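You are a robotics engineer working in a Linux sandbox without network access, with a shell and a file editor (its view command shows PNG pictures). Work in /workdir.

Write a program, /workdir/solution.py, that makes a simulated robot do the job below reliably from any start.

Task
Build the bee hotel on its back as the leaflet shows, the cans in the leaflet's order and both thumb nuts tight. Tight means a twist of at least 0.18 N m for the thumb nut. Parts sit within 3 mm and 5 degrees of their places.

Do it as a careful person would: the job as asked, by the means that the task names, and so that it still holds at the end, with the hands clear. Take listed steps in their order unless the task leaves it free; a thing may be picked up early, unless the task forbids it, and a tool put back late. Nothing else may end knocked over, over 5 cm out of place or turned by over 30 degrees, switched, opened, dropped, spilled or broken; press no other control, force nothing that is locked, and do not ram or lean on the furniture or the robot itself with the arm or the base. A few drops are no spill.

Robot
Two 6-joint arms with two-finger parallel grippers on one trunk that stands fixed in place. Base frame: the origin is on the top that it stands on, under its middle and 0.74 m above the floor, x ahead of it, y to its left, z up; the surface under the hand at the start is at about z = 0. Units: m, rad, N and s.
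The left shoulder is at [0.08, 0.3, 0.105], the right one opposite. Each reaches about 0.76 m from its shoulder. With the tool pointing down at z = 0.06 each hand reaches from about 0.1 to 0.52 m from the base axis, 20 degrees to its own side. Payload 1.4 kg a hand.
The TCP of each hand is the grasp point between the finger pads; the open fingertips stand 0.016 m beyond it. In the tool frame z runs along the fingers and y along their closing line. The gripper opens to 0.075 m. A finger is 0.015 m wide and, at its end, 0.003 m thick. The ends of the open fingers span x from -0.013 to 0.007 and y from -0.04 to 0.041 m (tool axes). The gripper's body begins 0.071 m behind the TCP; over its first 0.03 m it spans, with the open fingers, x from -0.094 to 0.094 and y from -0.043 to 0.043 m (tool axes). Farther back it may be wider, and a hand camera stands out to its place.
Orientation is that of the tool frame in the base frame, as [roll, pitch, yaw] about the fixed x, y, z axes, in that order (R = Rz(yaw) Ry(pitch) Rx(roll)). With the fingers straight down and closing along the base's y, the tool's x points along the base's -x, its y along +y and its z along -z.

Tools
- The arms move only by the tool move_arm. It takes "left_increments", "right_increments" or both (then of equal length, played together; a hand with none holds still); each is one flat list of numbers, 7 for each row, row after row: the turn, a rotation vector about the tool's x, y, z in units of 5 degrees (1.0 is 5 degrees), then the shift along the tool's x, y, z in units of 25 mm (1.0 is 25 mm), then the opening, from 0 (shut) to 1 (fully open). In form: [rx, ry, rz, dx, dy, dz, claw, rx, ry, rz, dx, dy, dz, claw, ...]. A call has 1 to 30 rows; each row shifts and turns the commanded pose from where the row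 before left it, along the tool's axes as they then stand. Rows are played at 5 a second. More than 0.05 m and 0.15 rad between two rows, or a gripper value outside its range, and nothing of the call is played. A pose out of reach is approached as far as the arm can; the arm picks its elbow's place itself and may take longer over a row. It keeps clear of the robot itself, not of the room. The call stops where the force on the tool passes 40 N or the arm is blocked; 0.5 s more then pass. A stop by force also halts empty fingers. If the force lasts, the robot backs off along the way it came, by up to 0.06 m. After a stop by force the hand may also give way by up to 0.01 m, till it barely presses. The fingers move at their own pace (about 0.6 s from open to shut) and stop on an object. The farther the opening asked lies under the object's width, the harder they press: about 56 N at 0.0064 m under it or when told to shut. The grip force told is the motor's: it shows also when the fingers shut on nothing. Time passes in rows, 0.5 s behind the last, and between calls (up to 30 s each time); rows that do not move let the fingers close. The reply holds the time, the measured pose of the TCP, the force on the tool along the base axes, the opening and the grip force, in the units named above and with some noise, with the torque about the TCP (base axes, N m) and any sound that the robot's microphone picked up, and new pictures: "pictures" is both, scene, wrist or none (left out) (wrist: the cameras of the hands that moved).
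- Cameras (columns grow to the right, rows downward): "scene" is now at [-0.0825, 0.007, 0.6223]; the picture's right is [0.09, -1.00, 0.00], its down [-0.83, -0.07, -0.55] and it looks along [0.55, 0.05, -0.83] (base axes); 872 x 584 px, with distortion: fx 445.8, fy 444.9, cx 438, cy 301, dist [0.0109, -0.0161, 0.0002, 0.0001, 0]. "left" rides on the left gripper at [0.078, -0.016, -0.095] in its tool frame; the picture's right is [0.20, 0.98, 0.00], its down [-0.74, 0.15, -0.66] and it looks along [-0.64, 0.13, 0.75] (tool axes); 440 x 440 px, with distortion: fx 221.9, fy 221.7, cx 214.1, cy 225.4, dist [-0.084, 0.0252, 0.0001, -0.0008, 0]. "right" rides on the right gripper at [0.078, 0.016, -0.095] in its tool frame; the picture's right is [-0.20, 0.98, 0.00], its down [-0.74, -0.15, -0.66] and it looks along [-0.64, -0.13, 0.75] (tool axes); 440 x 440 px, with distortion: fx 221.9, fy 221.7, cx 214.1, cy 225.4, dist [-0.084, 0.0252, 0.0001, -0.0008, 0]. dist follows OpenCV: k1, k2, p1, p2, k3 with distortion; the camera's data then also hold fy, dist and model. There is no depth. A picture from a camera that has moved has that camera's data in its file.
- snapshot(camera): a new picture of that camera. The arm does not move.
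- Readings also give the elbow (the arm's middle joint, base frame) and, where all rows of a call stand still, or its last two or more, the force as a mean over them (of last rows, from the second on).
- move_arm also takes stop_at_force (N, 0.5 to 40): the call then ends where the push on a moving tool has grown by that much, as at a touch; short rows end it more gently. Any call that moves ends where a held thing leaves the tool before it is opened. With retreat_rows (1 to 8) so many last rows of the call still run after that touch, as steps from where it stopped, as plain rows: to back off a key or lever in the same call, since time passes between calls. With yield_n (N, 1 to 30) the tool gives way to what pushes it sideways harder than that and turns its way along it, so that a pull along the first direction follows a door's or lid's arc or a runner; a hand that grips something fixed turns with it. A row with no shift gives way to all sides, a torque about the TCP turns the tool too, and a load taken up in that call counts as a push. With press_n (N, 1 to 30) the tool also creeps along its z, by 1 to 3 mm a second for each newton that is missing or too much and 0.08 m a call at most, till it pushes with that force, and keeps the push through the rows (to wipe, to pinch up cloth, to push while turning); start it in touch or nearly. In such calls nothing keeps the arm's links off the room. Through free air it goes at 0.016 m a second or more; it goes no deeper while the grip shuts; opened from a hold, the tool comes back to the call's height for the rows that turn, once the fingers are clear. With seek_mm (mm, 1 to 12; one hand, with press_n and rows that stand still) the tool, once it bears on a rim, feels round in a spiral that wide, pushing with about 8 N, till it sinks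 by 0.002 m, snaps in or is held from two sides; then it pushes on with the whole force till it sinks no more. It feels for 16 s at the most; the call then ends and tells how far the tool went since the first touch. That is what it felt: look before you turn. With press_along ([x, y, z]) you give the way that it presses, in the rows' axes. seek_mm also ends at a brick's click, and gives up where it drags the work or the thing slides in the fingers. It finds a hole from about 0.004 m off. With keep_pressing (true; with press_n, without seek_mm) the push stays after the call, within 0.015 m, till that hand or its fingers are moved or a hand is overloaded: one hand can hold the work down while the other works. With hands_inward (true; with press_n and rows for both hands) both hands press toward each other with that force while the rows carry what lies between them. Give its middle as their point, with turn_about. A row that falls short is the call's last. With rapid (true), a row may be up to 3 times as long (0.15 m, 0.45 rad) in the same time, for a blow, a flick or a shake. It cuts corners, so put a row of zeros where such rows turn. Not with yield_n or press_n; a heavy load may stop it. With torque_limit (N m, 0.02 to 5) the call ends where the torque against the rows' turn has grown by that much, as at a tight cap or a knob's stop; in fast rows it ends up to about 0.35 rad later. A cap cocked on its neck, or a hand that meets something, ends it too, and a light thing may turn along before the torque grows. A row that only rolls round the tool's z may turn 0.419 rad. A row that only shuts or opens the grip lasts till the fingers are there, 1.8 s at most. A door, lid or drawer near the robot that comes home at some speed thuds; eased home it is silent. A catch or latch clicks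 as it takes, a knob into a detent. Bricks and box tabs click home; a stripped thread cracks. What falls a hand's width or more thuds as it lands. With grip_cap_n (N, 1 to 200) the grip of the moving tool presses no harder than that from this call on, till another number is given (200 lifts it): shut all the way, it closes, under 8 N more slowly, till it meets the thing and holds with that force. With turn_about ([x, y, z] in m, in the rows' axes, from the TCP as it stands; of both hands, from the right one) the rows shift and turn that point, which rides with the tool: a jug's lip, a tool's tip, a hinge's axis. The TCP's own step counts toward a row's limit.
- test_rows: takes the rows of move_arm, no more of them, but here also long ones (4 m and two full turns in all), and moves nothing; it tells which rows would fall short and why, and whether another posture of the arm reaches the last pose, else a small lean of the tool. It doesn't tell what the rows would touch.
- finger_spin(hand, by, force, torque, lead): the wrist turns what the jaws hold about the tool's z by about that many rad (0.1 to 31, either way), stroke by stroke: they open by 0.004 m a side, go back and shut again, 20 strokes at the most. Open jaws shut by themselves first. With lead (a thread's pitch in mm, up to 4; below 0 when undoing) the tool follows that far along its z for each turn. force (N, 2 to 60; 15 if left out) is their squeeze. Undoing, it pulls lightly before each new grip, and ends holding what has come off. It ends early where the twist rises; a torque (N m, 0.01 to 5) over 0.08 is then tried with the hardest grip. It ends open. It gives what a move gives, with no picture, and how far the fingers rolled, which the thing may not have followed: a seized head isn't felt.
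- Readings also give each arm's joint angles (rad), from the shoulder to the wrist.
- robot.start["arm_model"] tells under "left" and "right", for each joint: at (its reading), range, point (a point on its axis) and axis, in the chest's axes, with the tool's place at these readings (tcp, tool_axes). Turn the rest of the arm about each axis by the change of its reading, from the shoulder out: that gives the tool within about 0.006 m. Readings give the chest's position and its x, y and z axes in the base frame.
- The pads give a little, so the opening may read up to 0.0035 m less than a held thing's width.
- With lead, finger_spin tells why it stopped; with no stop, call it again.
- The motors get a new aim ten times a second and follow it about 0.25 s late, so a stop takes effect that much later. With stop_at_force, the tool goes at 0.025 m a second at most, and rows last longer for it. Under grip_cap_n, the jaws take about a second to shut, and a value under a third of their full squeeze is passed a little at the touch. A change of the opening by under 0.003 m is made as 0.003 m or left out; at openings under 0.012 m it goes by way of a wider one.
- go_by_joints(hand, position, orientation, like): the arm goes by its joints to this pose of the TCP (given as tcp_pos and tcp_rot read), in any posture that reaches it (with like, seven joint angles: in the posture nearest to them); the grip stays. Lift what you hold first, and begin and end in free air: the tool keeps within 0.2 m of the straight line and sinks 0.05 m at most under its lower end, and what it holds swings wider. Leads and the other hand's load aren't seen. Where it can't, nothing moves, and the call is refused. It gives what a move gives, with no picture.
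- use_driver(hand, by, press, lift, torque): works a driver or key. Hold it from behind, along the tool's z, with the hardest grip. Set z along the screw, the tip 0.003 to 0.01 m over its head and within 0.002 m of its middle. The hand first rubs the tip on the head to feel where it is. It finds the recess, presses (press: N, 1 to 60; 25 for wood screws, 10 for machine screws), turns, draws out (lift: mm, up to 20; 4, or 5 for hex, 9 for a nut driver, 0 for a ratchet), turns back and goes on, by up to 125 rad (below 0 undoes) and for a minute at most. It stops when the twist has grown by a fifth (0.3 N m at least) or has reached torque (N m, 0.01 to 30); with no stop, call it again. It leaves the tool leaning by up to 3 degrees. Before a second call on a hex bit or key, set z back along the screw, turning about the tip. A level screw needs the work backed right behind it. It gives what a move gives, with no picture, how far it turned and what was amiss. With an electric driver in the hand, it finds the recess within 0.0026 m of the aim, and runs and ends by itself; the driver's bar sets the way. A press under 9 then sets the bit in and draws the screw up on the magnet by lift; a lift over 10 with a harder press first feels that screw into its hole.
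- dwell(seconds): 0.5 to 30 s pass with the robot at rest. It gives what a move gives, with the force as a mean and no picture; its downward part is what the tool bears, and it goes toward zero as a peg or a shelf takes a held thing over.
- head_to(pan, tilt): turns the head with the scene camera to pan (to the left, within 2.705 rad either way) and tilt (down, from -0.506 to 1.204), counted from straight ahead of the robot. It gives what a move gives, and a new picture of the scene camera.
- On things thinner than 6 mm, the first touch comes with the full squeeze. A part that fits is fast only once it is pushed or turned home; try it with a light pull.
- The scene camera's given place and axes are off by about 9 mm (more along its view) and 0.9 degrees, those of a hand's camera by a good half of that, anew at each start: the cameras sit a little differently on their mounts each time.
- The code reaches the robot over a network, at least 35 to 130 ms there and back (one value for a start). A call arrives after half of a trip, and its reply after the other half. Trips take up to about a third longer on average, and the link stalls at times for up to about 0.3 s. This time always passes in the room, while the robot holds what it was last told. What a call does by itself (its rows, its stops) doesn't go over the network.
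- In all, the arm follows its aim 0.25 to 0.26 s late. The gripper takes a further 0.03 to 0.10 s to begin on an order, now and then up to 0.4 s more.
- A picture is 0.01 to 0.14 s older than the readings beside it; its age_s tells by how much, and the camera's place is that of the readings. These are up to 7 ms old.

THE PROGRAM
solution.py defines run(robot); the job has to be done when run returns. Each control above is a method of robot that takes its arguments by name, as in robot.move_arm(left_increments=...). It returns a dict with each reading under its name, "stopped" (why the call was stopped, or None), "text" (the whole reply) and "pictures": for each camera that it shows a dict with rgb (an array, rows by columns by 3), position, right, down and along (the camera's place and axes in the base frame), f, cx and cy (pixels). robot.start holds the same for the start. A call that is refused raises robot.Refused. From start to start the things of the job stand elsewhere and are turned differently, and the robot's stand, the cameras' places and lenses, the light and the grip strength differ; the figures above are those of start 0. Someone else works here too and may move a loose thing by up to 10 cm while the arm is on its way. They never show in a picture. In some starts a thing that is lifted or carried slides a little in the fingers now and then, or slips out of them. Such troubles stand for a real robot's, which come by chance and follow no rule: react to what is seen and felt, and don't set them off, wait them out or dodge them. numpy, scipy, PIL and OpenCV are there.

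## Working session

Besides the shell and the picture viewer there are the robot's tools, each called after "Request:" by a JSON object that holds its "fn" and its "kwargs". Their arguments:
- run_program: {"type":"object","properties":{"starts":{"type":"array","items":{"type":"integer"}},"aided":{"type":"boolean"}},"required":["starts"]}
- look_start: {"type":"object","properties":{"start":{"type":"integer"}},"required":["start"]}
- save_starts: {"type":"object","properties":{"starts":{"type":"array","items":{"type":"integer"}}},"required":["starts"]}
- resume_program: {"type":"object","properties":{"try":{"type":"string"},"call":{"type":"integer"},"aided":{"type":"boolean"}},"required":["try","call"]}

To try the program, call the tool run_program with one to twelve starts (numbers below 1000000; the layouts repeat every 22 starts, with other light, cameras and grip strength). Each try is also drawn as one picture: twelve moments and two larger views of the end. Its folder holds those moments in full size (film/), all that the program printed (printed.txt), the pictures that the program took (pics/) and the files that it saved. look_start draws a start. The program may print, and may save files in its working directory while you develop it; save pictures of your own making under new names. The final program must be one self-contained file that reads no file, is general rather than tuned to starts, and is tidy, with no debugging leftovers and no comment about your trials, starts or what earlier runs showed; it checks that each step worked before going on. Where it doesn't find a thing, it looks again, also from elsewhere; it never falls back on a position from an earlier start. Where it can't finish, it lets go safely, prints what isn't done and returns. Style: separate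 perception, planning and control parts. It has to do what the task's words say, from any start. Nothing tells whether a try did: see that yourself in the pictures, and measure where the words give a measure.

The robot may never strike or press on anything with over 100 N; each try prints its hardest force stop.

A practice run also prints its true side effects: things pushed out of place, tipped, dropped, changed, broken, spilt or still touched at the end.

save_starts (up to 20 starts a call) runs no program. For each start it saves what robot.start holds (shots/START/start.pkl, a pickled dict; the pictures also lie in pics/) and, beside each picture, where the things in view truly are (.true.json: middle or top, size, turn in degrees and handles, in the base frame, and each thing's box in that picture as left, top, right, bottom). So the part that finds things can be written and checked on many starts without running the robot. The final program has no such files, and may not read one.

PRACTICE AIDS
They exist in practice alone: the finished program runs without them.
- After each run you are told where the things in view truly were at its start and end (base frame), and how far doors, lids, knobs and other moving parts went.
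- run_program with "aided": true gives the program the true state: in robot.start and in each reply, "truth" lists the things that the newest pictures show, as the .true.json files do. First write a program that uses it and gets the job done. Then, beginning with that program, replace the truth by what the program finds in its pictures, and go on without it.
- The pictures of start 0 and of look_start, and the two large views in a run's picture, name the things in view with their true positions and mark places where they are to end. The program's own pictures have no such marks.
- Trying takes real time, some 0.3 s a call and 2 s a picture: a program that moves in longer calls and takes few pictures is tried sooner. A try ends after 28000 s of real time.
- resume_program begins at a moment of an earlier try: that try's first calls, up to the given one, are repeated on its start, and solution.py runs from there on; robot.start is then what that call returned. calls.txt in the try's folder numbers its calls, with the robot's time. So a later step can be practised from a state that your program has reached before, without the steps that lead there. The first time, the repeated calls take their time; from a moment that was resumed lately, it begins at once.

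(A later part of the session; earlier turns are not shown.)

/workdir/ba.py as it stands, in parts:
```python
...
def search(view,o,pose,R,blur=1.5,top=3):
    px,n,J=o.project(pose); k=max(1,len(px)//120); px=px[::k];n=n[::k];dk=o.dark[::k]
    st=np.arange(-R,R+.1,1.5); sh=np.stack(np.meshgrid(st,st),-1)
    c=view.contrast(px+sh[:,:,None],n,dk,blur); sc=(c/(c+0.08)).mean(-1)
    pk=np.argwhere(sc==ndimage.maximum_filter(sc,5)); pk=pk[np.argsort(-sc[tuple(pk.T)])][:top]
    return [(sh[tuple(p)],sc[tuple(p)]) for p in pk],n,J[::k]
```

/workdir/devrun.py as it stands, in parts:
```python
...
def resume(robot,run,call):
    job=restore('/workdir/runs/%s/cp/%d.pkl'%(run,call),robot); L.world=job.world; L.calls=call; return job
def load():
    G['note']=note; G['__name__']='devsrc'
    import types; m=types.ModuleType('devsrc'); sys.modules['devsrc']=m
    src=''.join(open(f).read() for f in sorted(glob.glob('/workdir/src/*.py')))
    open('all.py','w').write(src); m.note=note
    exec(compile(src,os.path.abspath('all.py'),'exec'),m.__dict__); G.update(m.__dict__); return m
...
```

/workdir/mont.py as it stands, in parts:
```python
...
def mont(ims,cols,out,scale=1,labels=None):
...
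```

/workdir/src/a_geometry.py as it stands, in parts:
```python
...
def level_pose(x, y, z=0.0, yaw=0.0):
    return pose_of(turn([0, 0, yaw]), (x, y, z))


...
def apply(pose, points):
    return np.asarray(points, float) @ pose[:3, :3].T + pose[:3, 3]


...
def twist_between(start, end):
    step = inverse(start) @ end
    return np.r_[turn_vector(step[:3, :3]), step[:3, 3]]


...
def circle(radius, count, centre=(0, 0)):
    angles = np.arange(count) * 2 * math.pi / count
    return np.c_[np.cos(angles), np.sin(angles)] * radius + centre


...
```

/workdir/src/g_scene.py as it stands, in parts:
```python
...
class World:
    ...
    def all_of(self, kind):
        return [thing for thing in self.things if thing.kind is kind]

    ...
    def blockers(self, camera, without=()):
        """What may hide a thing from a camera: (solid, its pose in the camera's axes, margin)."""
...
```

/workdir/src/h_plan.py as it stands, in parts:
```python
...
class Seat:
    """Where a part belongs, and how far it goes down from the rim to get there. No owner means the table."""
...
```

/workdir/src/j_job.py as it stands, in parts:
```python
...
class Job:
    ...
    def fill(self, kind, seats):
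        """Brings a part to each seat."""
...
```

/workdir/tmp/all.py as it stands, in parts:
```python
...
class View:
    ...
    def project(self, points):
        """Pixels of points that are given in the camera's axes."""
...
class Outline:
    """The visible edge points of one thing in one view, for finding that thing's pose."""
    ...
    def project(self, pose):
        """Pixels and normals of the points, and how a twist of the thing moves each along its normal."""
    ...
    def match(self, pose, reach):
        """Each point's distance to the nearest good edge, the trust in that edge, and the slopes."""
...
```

```bash
cd /workdir; cat > lg.py <<'EOF'
"python3 lg.py run [from to] [-v]: compact log"
import sys,re
run=sys.argv[1]; a=[x for x in sys.argv[2:] if not x.startswith('-')]; lo,hi=(int(a[0]),int(a[1])) if a else (0,1e9); pat=a[2] if len(a)>2 else None
out=[]
for l in open(f'/workdir/runs/{run}/log.txt'):
    try: n=int(l.split()[0])
    except: continue
    if not lo<=n<=hi: continue
    t=l[12:].strip()
    if '-s' in sys.argv:
        if re.match('plan |SETBACK|enter|placed|survey|refused|call|nut',t):
            t=re.sub(r'\s+',' ',t).replace('[ ','[')
            if t.startswith('plan') : out.append('\n%d '%n+t[5:])
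            elif t.startswith('enter'): out.append('e'+t[5:].replace(' ','',1).replace(' ','/'))
            elif t.startswith('call head') : pass
            else: out.append(t[:200])
    elif '-v' in sys.argv or not re.match('see |mv |sightings|fingers|checkpoint|route',t) or (pat and re.search(pat,t)): out.append('\n%d %s'%(n,re.sub(r'\s+',' ',t)[:170]))
print(' '.join(out))
EOF
for s in 6 1 7; do echo; echo == $s; python3 lg.py 014_start$s -s | awk '!/missed the cane/' | cut -c1-260; done
```

```text
== 6
survey ['blue', 'yellow', 'red'] [] 
24 divider left 1.24 direct e0.36/-3.60 placed [True, True] [0.17 0.29 -0.16 0.28 -0.78 0.12] 
51 divider left 0.89 direct placed [True] [-0. -0. -0.2 0.36 1.44 -0.01] 
74 divider left 0.74 direct e0.43/-4.96 placed [True, True] [-0.03 -0.19 -0.13 -0.48 0.62 -0.9 ] 
98 block left 0.81 direct e1.38/-4.60 placed [True, True] [-0.13 -0.73 0.11 -0.45 0.42 -0.59] 
126 cane left 1.31 direct e1.05/-4.21 placed [True, True] [-0.04 0.04 -0.05 0.37 0.78 1.69] 
154 cane left 1.31 direct e1.09/2.71 e0.78/-3.36 placed [True, True] [-0.22 0.18 0.01 -0.62 -0.31 1.46] 
188 cane left 0.92 direct e0.41/-4.35 placed [True, True] [-0.34 0.98 0.02 0.04 0.25 0.44] 
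214 cane left 1.01 direct e0.40/-3.28 placed [True, True] [-0.03 0.32 -0.02 -0.11 -0.3 1.67] 
240 cane left 0.89 direct e0.19/-3.23 placed [True, True] [-0.22 0.62 0.11 0.44 -0.05 0.37] 
265 cane left 1.09 direct e0.60/3.99 e0.06/3.96 e0.45/2.04 e29.92/-3.80 placed [True, False] [5.85 5.9 0.01 -27.84 27.95 -4.66] SETBACK the cane does not sit right 
325 cane left 1.09 direct e0.36/0.60 e0.96/0.04 e2.48/0.45 e1.61/2.25 e1.86/-4.55 placed [True, True] [0.66 0.17 0.18 -0.66 1.38 2.59] 

== 1
survey ['blue', 'yellow', 'red'] [] 
22 divider left 1.26 direct SETBACK the divider does not go in with this grip placed [True] [0. -0. -0.27 -0.85 -1.79 0. ] 
47 divider left 1.24 direct e0.82/-5.70 placed [True, True] [-0.15 -0.26 -0.17 -0.46 0.25 -0.8 ] 
80 divider left 0.66 direct e0.43/-5.08 placed [True, True] [-0.21 -0.25 -0.09 0.11 -0.09 -1.3 ] 
106 block left 1.06 direct e0.38/-4.24 placed [True, True] [-0.04 -0.49 0.07 -0.51 0.21 -0.21] 
133 cane right 1.83 direct e0.57/-2.57 placed [True, True] [-0.17 1.72 0.01 -1.4 0.19 3.02] SETBACK the cane does not sit right 
159 cane left 1.94 direct e0.32/-3.58 placed [True, True] [-0.02 -0.22 0.02 0.33 0.29 0.89] 
190 cane left 4.57 direct e0.09/-1.82 e0.61/-2.31 placed [True, True] [0.32 0.17 -0.16 1.03 0.58 1.51] 
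221 cane right 1.31 direct e2.07/1.20 e0.23/-3.74 placed [True, True] [0. 0.22 -0.09 0.8 0.89 1.55] 
254 cane right 1.33 direct e1.17/-7.58 placed [True, True] [-0.06 -0.28 0.15 1.28 1.18 1.92] 
282 cane right 0.86 direct e0.48/-3.64 placed [True, True] [0.03 0.19 -0.05 -0.51 0.27 1.08] 
308 cane right 0.93 direct e0.31/-3.87 placed [True, True] [0.32 0.28 -0. -0.32 -0.06 1.03] 
334 cane right 1.32 direct e0.51/-4.05 placed [False, True] [0.31 0.29 0.11 1.29 0.88 1.58] 
360 cane right 1.32 direct SETBACK the frame has moved SETBACK the frame has moved SETBACK the frame has moved SETBACK the frame has moved SETBACK the frame has moved SETBACK the frame has moved SETBACK the frame has moved SETBACK the frame has moved SETBACK t

== 7
survey ['blue', 'yellow', 'red'] ['red can'] 
69 divider left 0.88 direct e0.51/-4.11 placed [True, True] [0.05 0.13 -0.26 -0.02 0.43 -2.58] 
96 divider left 0.77 direct e0.80/-4.22 placed [True, True] [0.04 -0.18 -0.04 -0.73 0.22 -0.37] 
125 block left 0.74 direct e1.05/-3.25 placed [True, True] [-0.12 -0.44 0.19 -0.4 0.78 -0.51] 
153 cane left 1.31 direct e0.39/-4.57 placed [True, True] [0.56 0.23 -0.03 -0.88 0.97 0.15] 
179 cane left 1.09 direct e0.57/-3.79 placed [True, True] [0.6 0.45 0.01 -0.28 0.45 2.75] SETBACK the cane does not sit right 
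208 cane left 3.86 direct e1.64/-6.65 placed [False, True] [4.23 6.97 0.66 -11.45 11.95 3.32] SETBACK the cane does not sit right 
243 cane left 1.60 direct e0.28/-3.69 placed [True, True] [0.22 0.58 -0.02 -0.75 0.46 2. ] 
271 cane left 0.99 direct e0.14/2.91 e0.61/-4.87 placed [True, True] [0.37 0.15 0.13 0.01 0.08 2.36] 
313 cane left 1.09 direct e13.32/2.23 e9.19/2.32 e6.68/1.52 e2.14/-0.74 SETBACK the frame has moved SETBACK the frame has moved SETBACK the frame has moved SETBACK the frame has moved SETBACK the frame has moved SETBACK the frame has moved SETBACK the frame ha
```

```bash
cd /workdir; python3 lg.py 014_start6 276 312 "mv|see left (block|cane)" | cut -c1-150; python3 lg.py 014_start7 322 345 "mv|see left (block|cane)" | cut -c1-150 | head -50
```

```text
276 mv l d [-38.83 -46.41 43.98 0.41 1.21 4.41] err [ 0.1 0.54 0.02 -0.06 0.06 0.32] bias [-0. -0.27 -0.1 -0.05 0.08 0. ] F [1.2, -0.7, 0.5] 
277 see left block 0.65 s1 n165 [-0.01 0.04 -0.04 | 0.0 0.0 0.1] 
277 see left block 0.68 s1 n165 [-0.57 0.78 -0.29 | -0.8 -0.4 0.4] loose 1 
277 see left block 0.67 s0 n166 [-0.59 1.05 -0.28 | -1.2 -0.5 0.5] loose 3 
277 see left cane 0.59 s0 n58 [-0.07 -0.04 0.00 | -0.1 0.2 0.2] 
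277 see left cane 0.63 s1 n58 [-0.53 -0.44 -0.00 | -0.7 0.4 1.4] loose 1 
277 see left cane 0.68 s2 n57 [-0.95 -1.40 -0.01 | -1.6 1.1 3.6] loose 3 
278 mv l d [-0.53 2.72 0.72 -1.2 -0.69 -0.25] err [ 0.18 0.22 -0.17 0.18 -0.01 0.19] bias [ 0.04 -0.22 -0.14 -0.02 0.08 0.04] F [-0.1, -0.4, 0.6] 
278 settle 0.91 -0.09 
279 see left block 0.63 s0 n164 [-0.01 0.03 -0.03 | -0.1 0.0 0.1] 
279 see left block 0.65 s1 n164 [-0.28 0.64 -0.13 | -0.9 -0.3 0.5] loose 1 
279 see left block 0.65 s0 n164 [-0.26 0.86 -0.12 | -1.2 -0.2 0.6] loose 3 
279 see left cane 0.72 s0 n58 [-0.01 0.09 0.00 | -0.0 -0.0 0.0] 
280 mv l d [ 0.54 -0.12 1.36 -1.1 0.43 0.33] err [ 0.05 0.15 0.54 -0.43 -0.06 -0.21] bias [ 0.05 -0.19 0.2 -0.22 0.06 -0. ] F [0.0, 1.2, 1.9] 
280 settle 0.58 2.79 
281 mv l d [ 0.06 0.24 0.55 -0.45 -0.29 -0.29] err [ 0.08 0.21 0.5 -0.41 -0.1 -0.15] bias [ 0.06 -0.15 0.49 -0.41 0.05 -0.03] F [0.3, 1.0, 8.1] 
281 settle 0.64 2.58 
282 mv l d [ 0.08 0.21 0.5 -0.41 -0.14 -0.15] err [ 0.06 0.2 0.5 -0.41 -0.2 -0.17] bias [ 0.08 -0.11 0.78 -0.6 0. -0.07] F [0.5, 1.0, 9.0] 
282 settle 0.63 2.58 
283 see left block 0.63 s0 n161 [-0.00 0.05 -0.03 | 0.0 -0.1 0.0] 
283 see left block 0.68 s1 n157 [-0.42 0.31 -0.20 | 0.5 0.2 -1.1] loose 1 
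283 see left block 0.68 s0 n158 [-0.44 0.27 -0.22 | 0.5 0.2 -1.1] loose 3 
283 see left cane 0.71 s0 n58 [-0.03 0.05 0.00 | 0.0 -0.1 0.1] 
284 mv l d [ 0.13 0.28 0.56 -0.43 -0.18 -0.09] err [ 0.1 0.31 0.49 -0.39 -0.18 -0.11] bias [ 0.1 -0.01 1.06 -0.77 -0.03 -0.09] F [-0.5, 1.2, 10.1] 
284 settle 0.76 2.74 
285 mv l d [ 0.1 0.3 0.49 -0.38 -0.18 -0.12] err [ 0.1 0.35 0.45 -0.34 -0.18 -0.12] bias [ 0.12 0.13 1.29 -0.9 -0.07 -0.12] F [1.1, 0.4, 11.9] 
285 settle 0.76 2.66 
286 mv l d [ 0.1 0.35 0.44 -0.34 -0.18 -0.13] err [ 0.1 0.4 0.38 -0.27 -0.08 0.22] bias [ 0.14 0.3 1.45 -0.97 -0.09 -0.06] F [0.3, 1.3, 10.9] 
286 settle 0.97 2.46 
287 mv l d [ 0.1 0.24 1.96 -1.72 -0.07 0.29] err [ 0.04 1.17 1.19 -1.13 -0.17 0.13] bias [ 0.14 0.3 1.45 -0.97 -0.09 -0.06] F [-1.4, 1.0, 17.5] 
287 enter 0.60 3.99 
288 mv l d [ 0.03 1.41 -1.46 1.31 -0.17 0.13] err [ 0.05 0.58 -0.76 0.76 -0.09 0.13] bias [ 0.15 0.69 0.92 -0.44 -0.1 -0.04] F [-1.5, 0.5, 5.0] 
289 see left block 0.62 s1 n161 [0.00 0.04 -0.02 | -0.1 -0.1 -0.0] 
289 see left block 0.68 s1 n158 [-0.43 0.37 -0.23 | 0.4 0.2 -1.1] loose 1 
289 see left block 0.68 s0 n158 [-0.48 0.36 -0.28 | 0.3 0.1 -1.1] loose 3 
289 see left cane 0.71 s0 n58 [-0.06 0.01 0.00 | 0.1 -0.1 -0.0] 
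290 mv l d [ 0.14 0.5 0.36 -0.23 -0.07 0.21] err [ 0.07 0.48 0.31 -0.16 -0.13 0.19] bias [ 0.16 0.96 1.03 -0.48 -0.13 -0. ] F [-1.2, 0.6, 11.9] 
290 settle 1.11 2.75 
291 mv l d [ 0.06 0.47 0.3 -0.16 -0.08 0.19] err [ 0.14 0.38 0.35 -0.21 0. 0.26] bias [ 0.19 1.12 1.16 -0.52 -0.13 0.07] F [-2.1, 0.8, 12.1] 
291 settle 1.08 2.40 
292 mv l d [ 0.14 0.37 0.34 -0.21 -0.05 0.26] err [ 0.14 0.37 0.34 -0.21 -0.05 0.26] bias [ 0.21 1.27 1.29 -0.57 -0.14 0.14] F [-1.2, 1.2, 13.0] 
292 settle 1.08 2.40 
293 see left block 0.62 s1 n161 [0.00 0.04 -0.02 | -0.0 -0.1 0.0] 
293 see left block 0.67 s1 n158 [-0.36 0.36 -0.20 | 0.4 0.2 -1.2] loose 1 
293 see left block 0.67 s0 n159 [-0.33 0.27 -0.18 | 0.6 0.2 -1.3] loose 3 
293 see left cane 0.71 s0 n58 [-0.08 -0.02 0.00 | 0.0 -0.1 0.0] 
294 mv l d [ 0.2 0.52 0.33 -0.18 -0.01 0.3 ] err [-0.12 0.41 0.4 -0.22 -0.32 0.1 ] bias [ 0.19 1.46 1.47 -0.62 -0.25 0.16] F [-0.5, 0.1, 15.4] 
294 settle 1.10 2.49 
295 mv l d [-0.42 0.38 0.37 -0.2 -0.25 0.08] err [-0.08 0.1 0.62 -0.4 -0.23 0.02] bias [ 0.17 1.48 1.9 -0.79 -0.31 0.16] F [-0.9, 0.9, 15.1] 
295 settle 1.12 2.63 
296 mv l d [-0.1 0.09 0.61 -0.39 -0.24 0.02] err [-0.33 0.25 0.44 -0.27 -0.27 -0.1 ] bias [ 0.05 1.55 2.12 -0.87 -0.39 0.15] F [-0.8, 0.5, 17.3] 
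296 settle 0.72 2.34 
297 mv l d [-0.32 0. 2.03 -1.72 -0.28 -0.18] err [-0.1 1.05 1.19 -1.12 -0.23 -0.06] bias [ 0.05 1.55 2.12 -0.87 -0.39 0.15] F [-0.4, -0.1, 22.1] 
297 enter 0.06 3.96 
298 mv l d [-0.15 1.47 -1.51 1.31 -0.27 -0.06] err [-0.13 -0.38 0.01 0.14 -0.23 -0.07] bias [ 0.02 1.39 2.13 -0.84 -0.44 0.13] F [-0.6, -0.6, 11.6] 
299 see left block 0.63 s1 n162 [-0.00 0.03 -0.03 | -0.0 -0.1 0.0] 
299 see left block 0.68 s1 n157 [-0.48 -0.30 -0.61 | 0.3 -0.2 -0.4] loose 1 
299 see left block 0.68 s0 n158 [-0.67 -0.39 -0.70 | 0.4 -0.3 -0.4] loose 3 
299 see left cane 0.69 s0 n58 [-0.01 -0.01 -0.00 | -0.0 -0.1 0.1] 
300 mv l d [-0.16 -0.47 1.04 -0.89 -0.35 0.1 ] err [-0.01 1.01 -0.04 -0.06 -0.22 -0.03] bias [ 0.02 2.09 2.12 -0.86 -0.49 0.13] F [-0.2, -0.7, 15.2] 
300 settle 0.56 2.94 
301 mv l d [-0.04 1.11 -0.11 -0.05 -0.17 -0.11] err [ 0.01 -0.4 0.96 -0.88 -0.12 0.03] bias [ 0.02 1.92 2.79 -1.47 -0.51 0.13] F [-0.6, 0.2, 16.1] 
301 settle 0.71 2.84 
302 mv l d [ 0.03 -0.51 1.01 -0.88 -0.12 0.08] err [-0.17 0.97 -0.13 0.05 -0.16 -0.04] bias [-0.01 2.59 2.76 -1.46 -0.54 0.13] F [-0.5, 0.1, 17.7] 
302 settle 0.60 2.49 
303 see left block 0.63 s1 n161 [0.01 0.04 -0.04 | 0.0 -0.1 0.1] 
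303 see left block 0.67 s1 n159 [-0.44 0.37 -0.24 | 0.5 0.1 -1.0] loose 1 
303 see left block 0.67 s0 n159 [-0.45 0.30 -0.24 | 0.6 0.1 -1.1] loose 3 
303 see left cane 0.72 s0 n58 [-0.10 -0.07 0.00 | 0.0 -0.1 0.0] 
304 mv l d [ 0.03 1.3 -0.24 0.25 -0.08 0. ] err [-0.13 -0.2 0.7 -0.53 -0.17 -0.06] bias [-0.04 2.55 2.86 -1.79 -0.58 0.11] F [-2.0, 1.2, 18.4] 
304 settle 0.42 2.22 
305 mv l d [-0.12 -0.34 0.74 -0.63 -0.19 -0.15] err [-0.03 0.22 0.44 -0.36 -0.12 -0.05] bias [-0.04 2.6 2.86 -1.93 -0.6 0.1 ] F [0.7, 0.7, 20.2] 
305 settle 0.32 2.61 
306 mv l d [-0.12 0.33 0.44 -0.36 -0.12 -0.05] err [ 0.13 -0.07 0.27 -0.24 -0.01 0.02] bias [-0.02 2.59 2.86 -1.99 -0.6 0.11] F [-1.9, 0.1, 21.1] 
306 settle 0.14 0.95 
307 mv l d [-0. -0.32 1.86 -1.69 -0.01 0.05] err [-0.17 1.05 0.74 -0.9 -0.08 -0.1 ] bias [-0.02 2.59 2.86 -1.99 -0.6 0.11] F [-1.8, -0.3, 24.2] 
307 enter 0.45 2.04 
308 mv l d [ 0.15 1.32 -1.85 1.56 -0.04 -0.21] err [-0. -0.55 0.13 0.05 -0.03 0.07] bias [-0.02 2.24 2.86 -1.98 -0.61 0.12] F [-0.1, 0.8, 17.3] 
309 see left block 0.63 s2 n162 [0.01 0.04 -0.04 | 0.0 -0.2 0.1] 
309 see left block 0.66 s1 n158 [-0.18 -0.29 -0.52 | 0.4 -0.1 -0.5] loose 1 
309 see left block 0.65 s0 n159 [-0.33 -0.49 -0.60 | 0.6 -0.2 -0.5] loose 3 
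309 see left cane 0.70 s0 n58 [-0.08 -0.10 0.00 | 0.2 -0.2 0.1] 
310 mv l d [ 0.03 -0.75 1.25 -0.84 0.08 0.56] err [0.16 0.75 0.1 0.09 0.06 0.14] bias [ 0.02 2.76 2.86 -1.96 -0.6 0.15] F [-1.6, 0.8, 20.1] 
310 settle 1.27 2.63 
311 mv l d [0.03 0.84 0.08 0.21 0.06 0.14] err [0.14 0.05 0.16 0.11 0.02 0.06] bias [ 0.04 2.77 2.86 -1.94 -0.59 0.16] F [-0.8, 0.6, 22.4] 
311 settle 1.07 0.52 
312 mv l d [0.03 0.04 0.16 0.11 0.06 0.06] err [0.03 0.07 0.14 0.11 0.06 0.06] bias [ 0.05 2.79 2.86 -1.92 -0.58 0.17] F [-1.8, 1.2, 21.3] 
312 settle 1.07 0.52

322 mv l d [ 0.04 0.04 0.5 -0.06 0.12 0.12] err [ 0.15 0.15 -0.12 0.05 0.15 0.07] bias [ 0.01 -0. -0.36 0.11 0.07 0.05] F [1.9, -1.9, 0.4] 
322 settle 0.32 -0.23 
323 width 14.40 
324 mv l d [-0.12 0.38 -8.28 8.02 0.03 -0.12] err [ 0.03 0.16 -0.07 0.2 0.04 -0.08] bias [ 0.01 -0. -0.36 0.11 0.07 0.05] F [-1.8, 1.0, -1.4] 
325 see left cane 0.72 s0 n59 [-0.08 0.22 -0.01 | -0.1 -0.2 -0.1] 
325 held [True] (0.9 -1.0 73.1 y-44.9 l174.2) 
325 place cane (336.8 186.2 32.2 y-0.1 l0.1) clear 40.00 
326 mv l d [-23.72 -19.99 17.2 3.46 0.91 9.4 ] err [-0.05 -0.05 0.46 -0.24 0.2 -0.23] bias [ 0.01 -0. -0.36 0.11 0.07 0.05] F [-1.0, 1.2, 0.2] 
327 see left block 0.65 s7 n183 [0.04 0.05 -0.05 | 0.4 -0.2 0.2] 
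327 see left block 0.68 s1 n183 [-0.13 -0.28 -0.10 | 0.9 -0.3 0.2] loose 1 
327 see left block 0.67 s0 n184 [-0.05 -0.78 -0.33 | 1.2 -0.3 0.3] loose 3 
327 see left cane 0.39 s0 n59 [-0.12 -0.17 0.00 | 0.3 -0.1 0.1] 
327 see left cane 0.54 s2 n59 [-0.88 -1.26 -0.00 | 1.5 -1.0 2.3] loose 1 
327 see left cane 0.54 s6 n71 [3.11 2.08 0.01 | 4.2 -2.9 10.2] loose 3 
328 mv l d [-0.01 -1.78 4.24 -3.92 0.49 -0.2 ] err [-0.08 0.88 0.79 -1.6 -0.14 0.26] bias [-0. 0.61 0.19 -1.01 0.04 0.12] F [1.5, 0.7, 4.9] 
328 settle 4.54 7.82 
329 mv l d [-0.13 0.97 0.8 -1.58 -0.28 0.35] err [ 0.14 0.87 0.56 -1.52 -0.27 0.21] bias [ 0.03 1.22 0.56 -2.07 -0.04 0.16] F [-1.9, 1.6, 7.3] 
329 settle 5.49 6.82 
330 mv l d [ 0.42 0.87 0.56 -1.51 -0.28 0.21] err [ 0.16 0.72 0.52 -1.56 -0.37 0.19] bias [ 0.06 1.73 0.87 -2.86 -0.19 0.2 ] F [-0.7, 2.0, 9.8] 
330 settle 5.81 5.94 
331 mv l d [ 0.18 0.72 0.52 -1.56 -0.41 0.19] err [ 0.1 0.7 0.33 -1.48 -0.59 0.05] bias [ 0.08 2.21 0.99 -2.86 -0.59 0.21] F [-2.7, 2.2, 11.6] 
331 settle 6.61 5.07 
332 see left block 0.68 s7 n172 [0.02 0.03 -0.02 | 0.4 -0.2 0.1] 
332 see left block 0.69 s1 n177 [-0.05 0.19 0.17 | 0.6 -0.3 0.1] loose 1 
332 see left block 0.69 s0 n176 [-0.08 0.07 0.16 | 0.8 -0.3 0.1] loose 3 
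332 see left cane 0.63 s1 n59 [0.42 0.44 0.00 | 0.0 -0.1 0.8] 
333 mv l d [ 0.04 1.38 1.27 -2.42 -0.83 0.12] err [ 0.11 -0.57 0.22 -2.02 -0.94 0.11] bias [ 0.1 1.83 1.04 -2.86 -1.25 0.23] F [-0.5, 1.2, 13.8] 
333 settle 10.58 -1.34 
334 mv l d [ 0.11 -0.72 0.21 -2. -0.87 0.07] err [ 0.04 -0.04 -0.43 -1.52 -0.88 -0.01] bias [ 0.11 1.82 0.83 -2.86 -1.87 0.23] F [0.1, 2.0, 8.3] 
334 settle 10.86 -1.40 
335 mv l d [ 0.03 -0.04 -0.49 -1.52 -0.88 -0.03] err [ 0.14 -0.1 -0.43 -1.5 -0.62 0.25] bias [ 0.14 1.8 0.62 -2.86 -2.3 0.3 ] F [-2.0, 2.1, 5.6] 
335 settle 10.83 -1.41 
336 see left block 0.49 s12 n167 [0.03 0.03 -0.01 | 0.4 -0.5 0.1] 
336 see left block 0.72 s2 n164 [0.11 0.31 0.07 | 1.0 -0.9 0.2] loose 1 
336 see left cane 0.46 s2 n59 [-0.04 -0.02 0.00 | -0.0 -0.3 0.1] 
336 see left cane 0.70 s2 n58 [-1.43 -1.14 -0.00 | 1.7 -2.1 2.3] loose 1 
337 mv l d [ 0.23 -1.02 1.12 -3.53 -0.73 0.49] err [ 0.19 -0.23 0.26 -2.76 -0.7 0.4 ] bias [ 0.17 1.75 0.69 -2.86 -2.79 0.48] F [0.3, 1.3, 9.4] 
337 settle 14.29 0.69 
338 mv l d [ 0.17 -0.24 0.25 -2.76 -0.65 0.37] err [ 0.18 -0.04 0.03 -2.52 -0.67 0.38] bias [ 0.21 1.74 0.69 -2.86 -2.86 0.64] F [-0.3, 2.3, 9.2] 
338 settle 13.98 0.67 
339 mv l d [ 0.18 -0.04 0.03 -2.52 -0.67 0.38] err [ 0.17 -0.07 0.07 -2.52 -0.67 0.37] bias [ 0.25 1.73 0.71 -2.86 -2.86 0.79] F [-1.8, 3.3, 8.7] 
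339 settle 13.98 0.67 
340 mv l d [ 0.18 -0.18 1.67 -4.02 -0.67 0.37] err [ 0.14 0.56 0.81 -3.19 -0.72 0.12] bias [ 0.25 1.73 0.71 -2.86 -2.86 0.79] F [0.0, 3.7, 14.1] 
340 enter 13.32 2.23 
341 mv l d [ 0.13 0.86 -1.87 -0.77 -0.71 0.11] err [ 0.18 -0.28 -0.56 -1.63 -0.69 0.14] bias [ 0.28 1.65 0.34 -2.86 -2.86 0.82] F [-3.2, 4.1, 6.6] 
342 see left block 0.72 s0 n166 [-0.07 -0.10 -0.00 | 0.2 -0.1 -0.0] 
342 see left cane 0.52 s1 n58 [0.04 0.04 0.00 | 0.2 -0.4 0.3] 
342 see left cane 0.71 s1 n63 [0.39 0.36 -0.00 | 1.1 -1.2 0.1] loose 1 
343 mv l d [ 0.18 0.45 -0.48 -2.19 -0.83 0.09] err [ 0.21 -0.26 0.3 -2.19 -0.84 0.06] bias [ 0.33 1.57 0.43 -2.86 -2.86 0.83] F [-2.2, 4.4, 6.7] 
```

```bash
cd /workdir; python3 lg.py 014_start6 272 276 "see left (cane)" | cut -c1-150; grep -n "" runs/014_start6/calls.txt | sed -n 276p | cut -c1-150; ls runs/014_start6/pics | head -8; ls runs/014_start6/pics/*.png | wc -l; cat > crop.py <<'EOF'
"python3 crop.py cols x0 y0 x1 y1 scale files..."
import sys,cv2; from mont import mont
c,x0,y0,x1,y1=map(int,sys.argv[1:6]); fs=sys.argv[7:]
mont([cv2.imread(f)[y0:y1,x0:x1] for f in fs],c,'/workdir/tmp/a.png',float(sys.argv[6]),[f.split('/')[1][4:]+' '+f.split('/')[-1][:-4] for f in fs])
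EOF
python3 crop.py 3 300 330 580 640 1.6 runs/014_start6/ov/{275,277,283}_left.jpg runs/014_start7/ov/{325,327,332}_left.jpg
```

```text
272 settle 0.39 1.64 
273 width 14.50 
275 see left cane 0.74 s2 n58 [1.19 1.03 -0.00 | -0.3 0.7 0.2] 
275 held [True] (-2.0 1.7 73.7 y134.9 l172.1) 
275 place cane (261.8 285.6 31.8 y1.0 l1.5) clear 40.00
276:276 342.4 s move_arm
000_left.json
000_left.png
000_right.json
000_right.png
000_scene.json
000_scene.png
004_scene.json
004_scene.png
139
```

View /workdir/tmp/a.png

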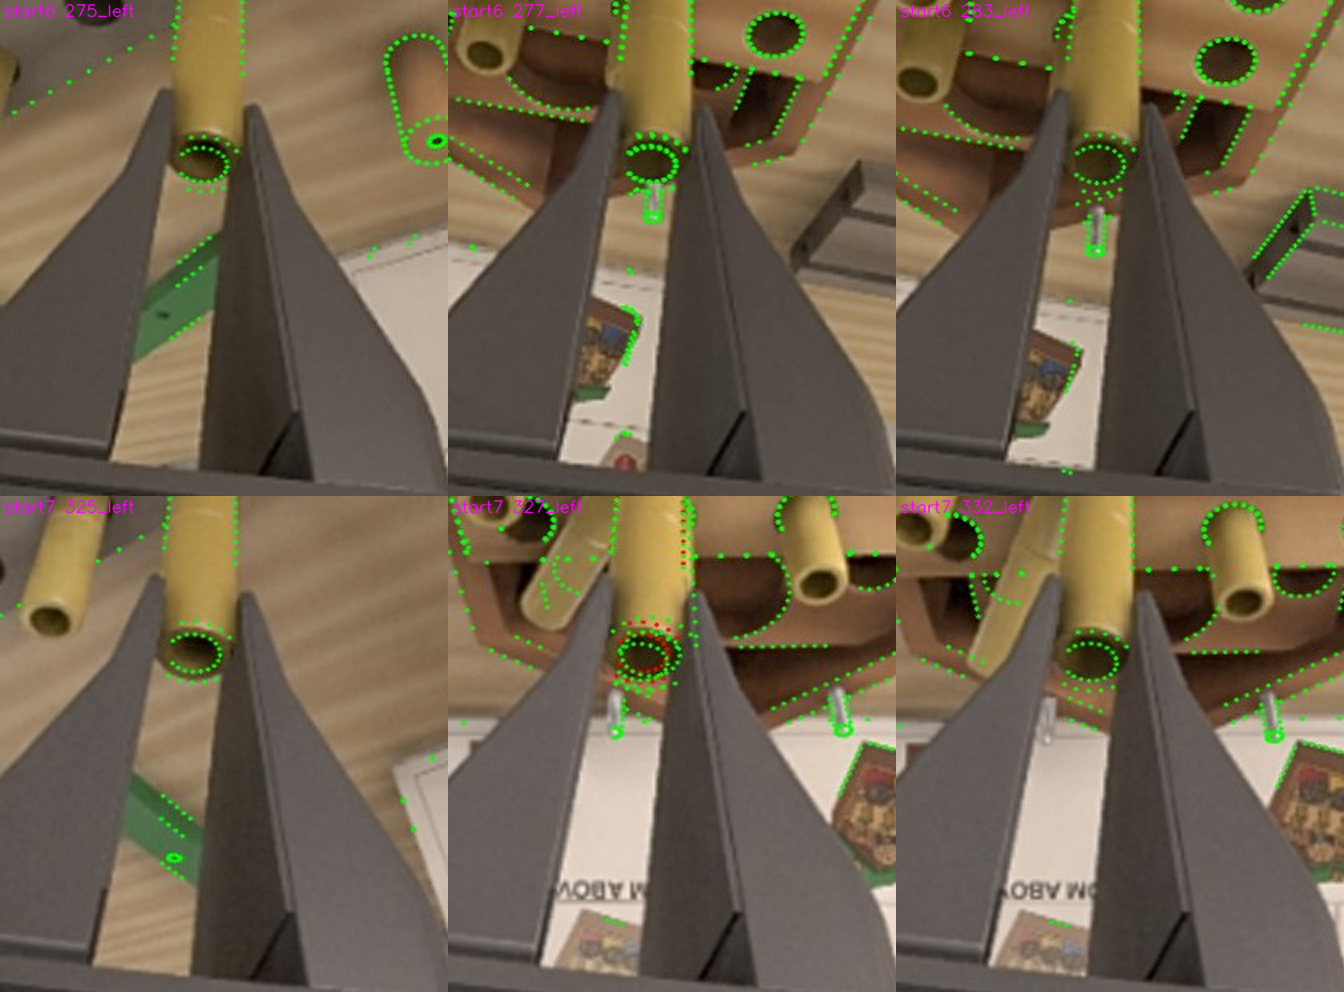

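```bash
cd /workdir; cat > replay.py <<'EOF'
"replay a recorded run offline with the run's own code; collects every fit"
import sys,glob,os,json,pickle,types; sys.path.insert(0,'/workdir')
import numpy as np, cv2, devrun
class End(BaseException): pass
def picture(f):
    j=json.load(open(f[:-4]+'.json')); j['rgb']=np.ascontiguousarray(cv2.imread(f)[:,:,::-1]); return j
def pictures(run):
    rec=pickle.load(open(f'/workdir/runs/{run}/record.pkl','rb'))
    fs=[f for f in sorted(glob.glob(f'/workdir/runs/{run}/pics/*.png'),key=lambda f:(int(os.path.basename(f).split('_')[0]),f)) if not os.path.basename(f).startswith('000')]
    return rec,fs
if __name__=='__main__':
    rec,fs=pictures(sys.argv[1]); calls=[(i+1,r[1].get('camera','head')) for i,r in enumerate(rec) if r[0] in('snapshot','head_to')]
    print(len(fs),len(calls)); print(calls[:14],calls[-5:]); print([os.path.basename(f) for f in fs[:14]+fs[-5:]])
EOF
python3 replay.py 014_start6; du -sh runs/014_start6/*; df -h /workdir | tail -1
```

```text
136 136
[(3, 'head'), (4, 'scene'), (5, 'head'), (6, 'scene'), (7, 'head'), (8, 'scene'), (11, 'right'), (13, 'right'), (15, 'right'), (19, 'left'), (21, 'left'), (23, 'left'), (24, 'scene'), (27, 'left')] [(467, 'left'), (469, 'left'), (475, 'scene'), (477, 'left'), (479, 'left')]
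['004_scene.png', '005_scene.png', '006_scene.png', '007_scene.png', '008_scene.png', '009_scene.png', '013_right.png', '015_right.png', '018_right.png', '024_left.png', '026_left.png', '029_left.png', '030_scene.png', '034_left.png', '500_left.png', '502_left.png', '508_scene.png', '510_left.png', '512_left.png']
100K	runs/014_start6/all.py
12K	runs/014_start6/calls.txt
11M	runs/014_start6/cp
3.2M	runs/014_start6/film
1.4M	runs/014_start6/film.png
160K	runs/014_start6/log.txt
15M	runs/014_start6/ov
44M	runs/014_start6/pics
4.0K	runs/014_start6/printed.txt
460K	runs/014_start6/record.pkl
4.0K	runs/014_start6/solution.py
/dev/vda        252G  2.8G   79G   4% /
```

```bash
cd /workdir; cat > replay.py <<'EOF'
"event-level replay: the perception of a recorded run is redone offline with the present src"
import sys,glob,os,json,pickle; sys.path.insert(0,'/workdir')
import numpy as np, cv2, devrun
def picture(f):
    j=json.load(open(f[:-4]+'.json')); j['rgb']=np.ascontiguousarray(cv2.imread(f)[:,:,::-1]); return j
class End(BaseException): pass
class Fake:
    class Refused(Exception): pass
    def __init__(s,run,call,stop=1e9):
        s.rec=pickle.load(open(f'/workdir/runs/{run}/record.pkl','rb')); s.n=call; s.stop=stop
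        fs=[f for f in sorted(glob.glob(f'/workdir/runs/{run}/pics/*.png'),key=lambda f:(int(os.path.basename(f).split('_')[0]),f)) if not os.path.basename(f).startswith('000')]
        s.pics=dict(zip([i for i,r in enumerate(s.rec) if r[0] in('snapshot','head_to')],fs))
    def reply(s,i):
        name,args,r=s.rec[i]; r=dict(r)
        if i in s.pics: r['pictures']={args.get('camera','scene'):picture(s.pics[i])}
        return r
    def __getattr__(s,name):
        def f(**a):
            if s.n>=min(len(s.rec),s.stop) or s.rec[s.n][0]!=name: raise End((s.n,name))
            s.n+=1; return s.reply(s.n-1)
        return f
def zoom(m,view,items,centre,half=45,s=6):
    x0,y0=(np.array(centre)-half).astype(int); x0=int(np.clip(x0,0,view.size[0]-2*half)); y0=int(np.clip(y0,0,view.size[1]-2*half))
    im=cv2.resize((255*(view.rgb[y0:y0+2*half,x0:x0+2*half,::-1]/255.)**.7).astype(np.uint8),None,fx=s,fy=s,interpolation=cv2.INTER_CUBIC)
    for shape,pose,bl,col in items:
        o=m.Outline(view,shape,pose,bl)
        for p in view.project(m.apply(pose,o.points)): cv2.circle(im,tuple(np.round(((p-(x0,y0)+.5)*s-.5)*16).astype(int).tolist()),22,col,-1,cv2.LINE_AA,4)
    return im
EOF
cat > an24.py <<'EOF'
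from replay import *; from mont import mont
os.chdir('/workdir/tmp'); m=devrun.load(); ims=[];lab=[]
run='014_start6'; call=265
rb=Fake(run,call,284); job=devrun.resume(rb,run,call); old=m.note
def note(what,*a):
    if isinstance(what,m.Thing) and what.kind is m.CANE and len(a)==3:
        view,fit,exp=a; bl=job.world.blockers(view.camera,[what])
        for z in (66,8):
            ims.append(zoom(m,view,[(what.kind.shape,exp,bl,(0,0,255)),(what.kind.shape,fit.pose,bl,(0,255,0))],view.project(m.apply(exp,(0,0,z))),32,5)); lab.append('%d %.2f'%(rb.n,fit.score))
        print(rb.n,devrun.tw(m.twist_between(exp,fit.pose)),np.sqrt(np.diag(np.linalg.inv(fit.information+np.eye(6)*1e-4)))[3:])
    old(what,*a)
m.note=note
try: job.fill(m.CANE,[m.Seat(job.world.one(m.BLOCK),m.level_pose(*h,22),40) for h in m.BLOCK_HOLES if not any(np.linalg.norm(c.local[:2,3]-h)<4 and c.fitted for c in job.world.all_of(m.CANE))])
except End as e: print(e)
mont(ims[0:8:2]+ims[1:8:2],4,'/workdir/tmp/a.png',1,lab[0:8:2]+lab[1:8:2])
EOF
python3 an24.py
```

```text
Traceback (most recent call last):
  File "/workdir/an24.py", line 4, in <module>
    rb=Fake(run,call,284); job=devrun.resume(rb,run,call); old=m.note
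                               ~~~~~~~~~~~~~^^^^^^^^^^^^^
  File "/workdir/devrun.py", line 72, in resume
    job=restore('/workdir/runs/%s/cp/%d.pkl'%(run,call),robot); L.world=job.world; L.calls=call; return job
  File "/workdir/devrun.py", line 68, in restore
    return U(open(name,'rb')).load()
             ~~~~^^^^^^^^^^^
FileNotFoundError: [Errno 2] No such file or directory: '/workdir/runs/014_start6/cp/265.pkl'
```

View /workdir/tmp/a.png

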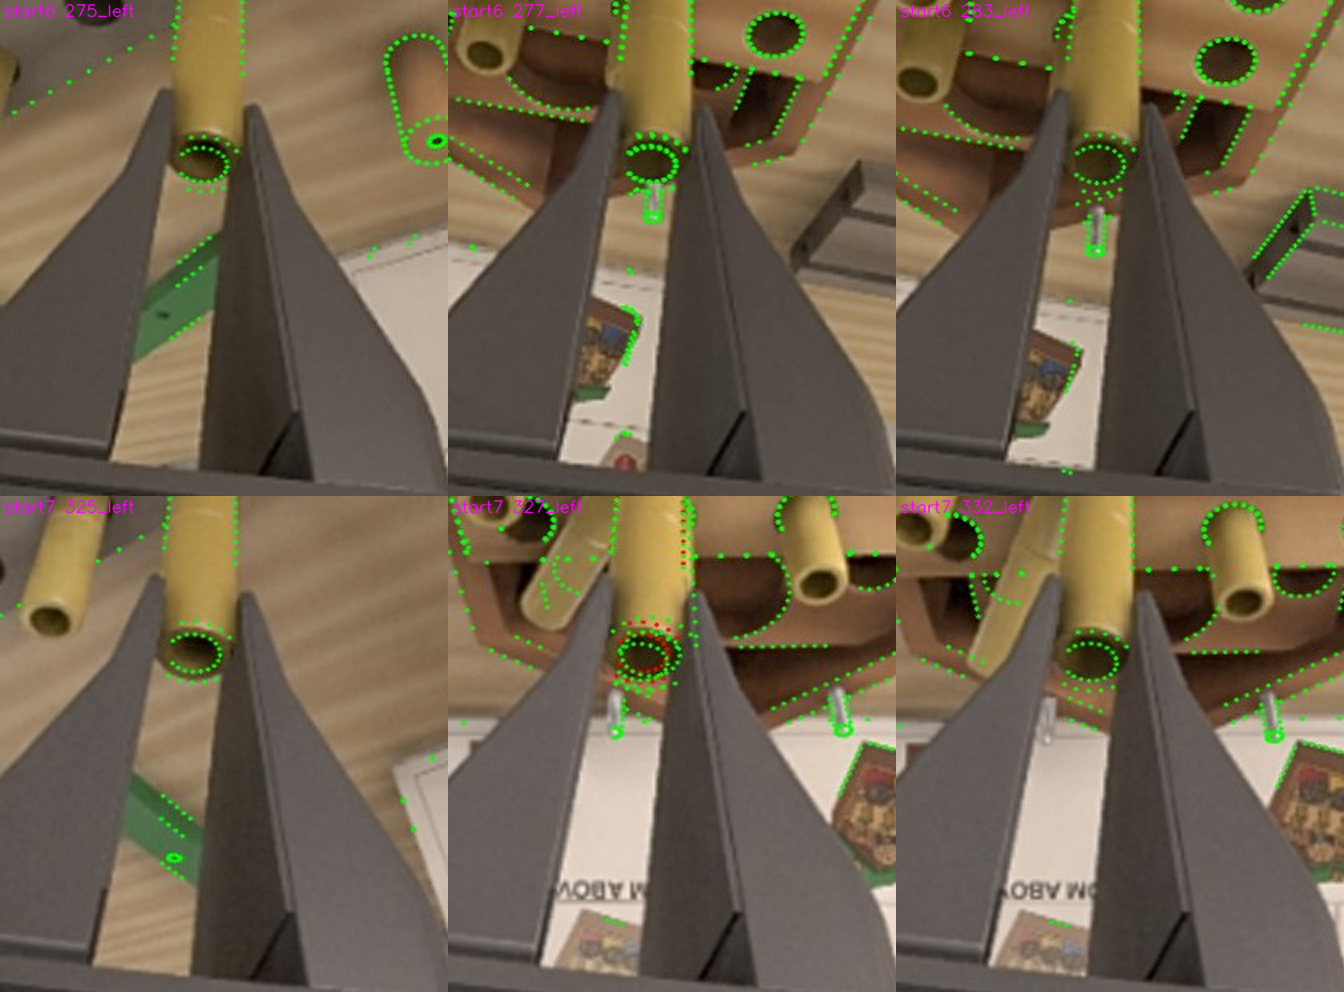

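```bash
cd /workdir; sed -i 's/call=265/call=264/' an24.py; python3 an24.py
```

```text
268 [-0.17 -0.04 -0.00 | -0.0 0.2 -0.1] [4.47 3.21 3.18]
270 [0.01 0.01 -0.00 | 0.1 -0.1 0.2] [2.99 2.22 2.06]
275 [1.19 1.03 -0.00 | -0.3 0.7 0.2] [1.09 0.82 2.58]
277 [-0.07 -0.04 0.00 | -0.1 0.2 0.2] [1.33 0.99 3.18]
279 [-0.01 0.09 0.00 | -0.0 -0.0 0.0] [0.82 0.6  2.01]
283 [-0.03 0.05 0.00 | 0.0 -0.1 0.1] [0.91 0.69 2.26]
(284, 'go_by_joints')
```

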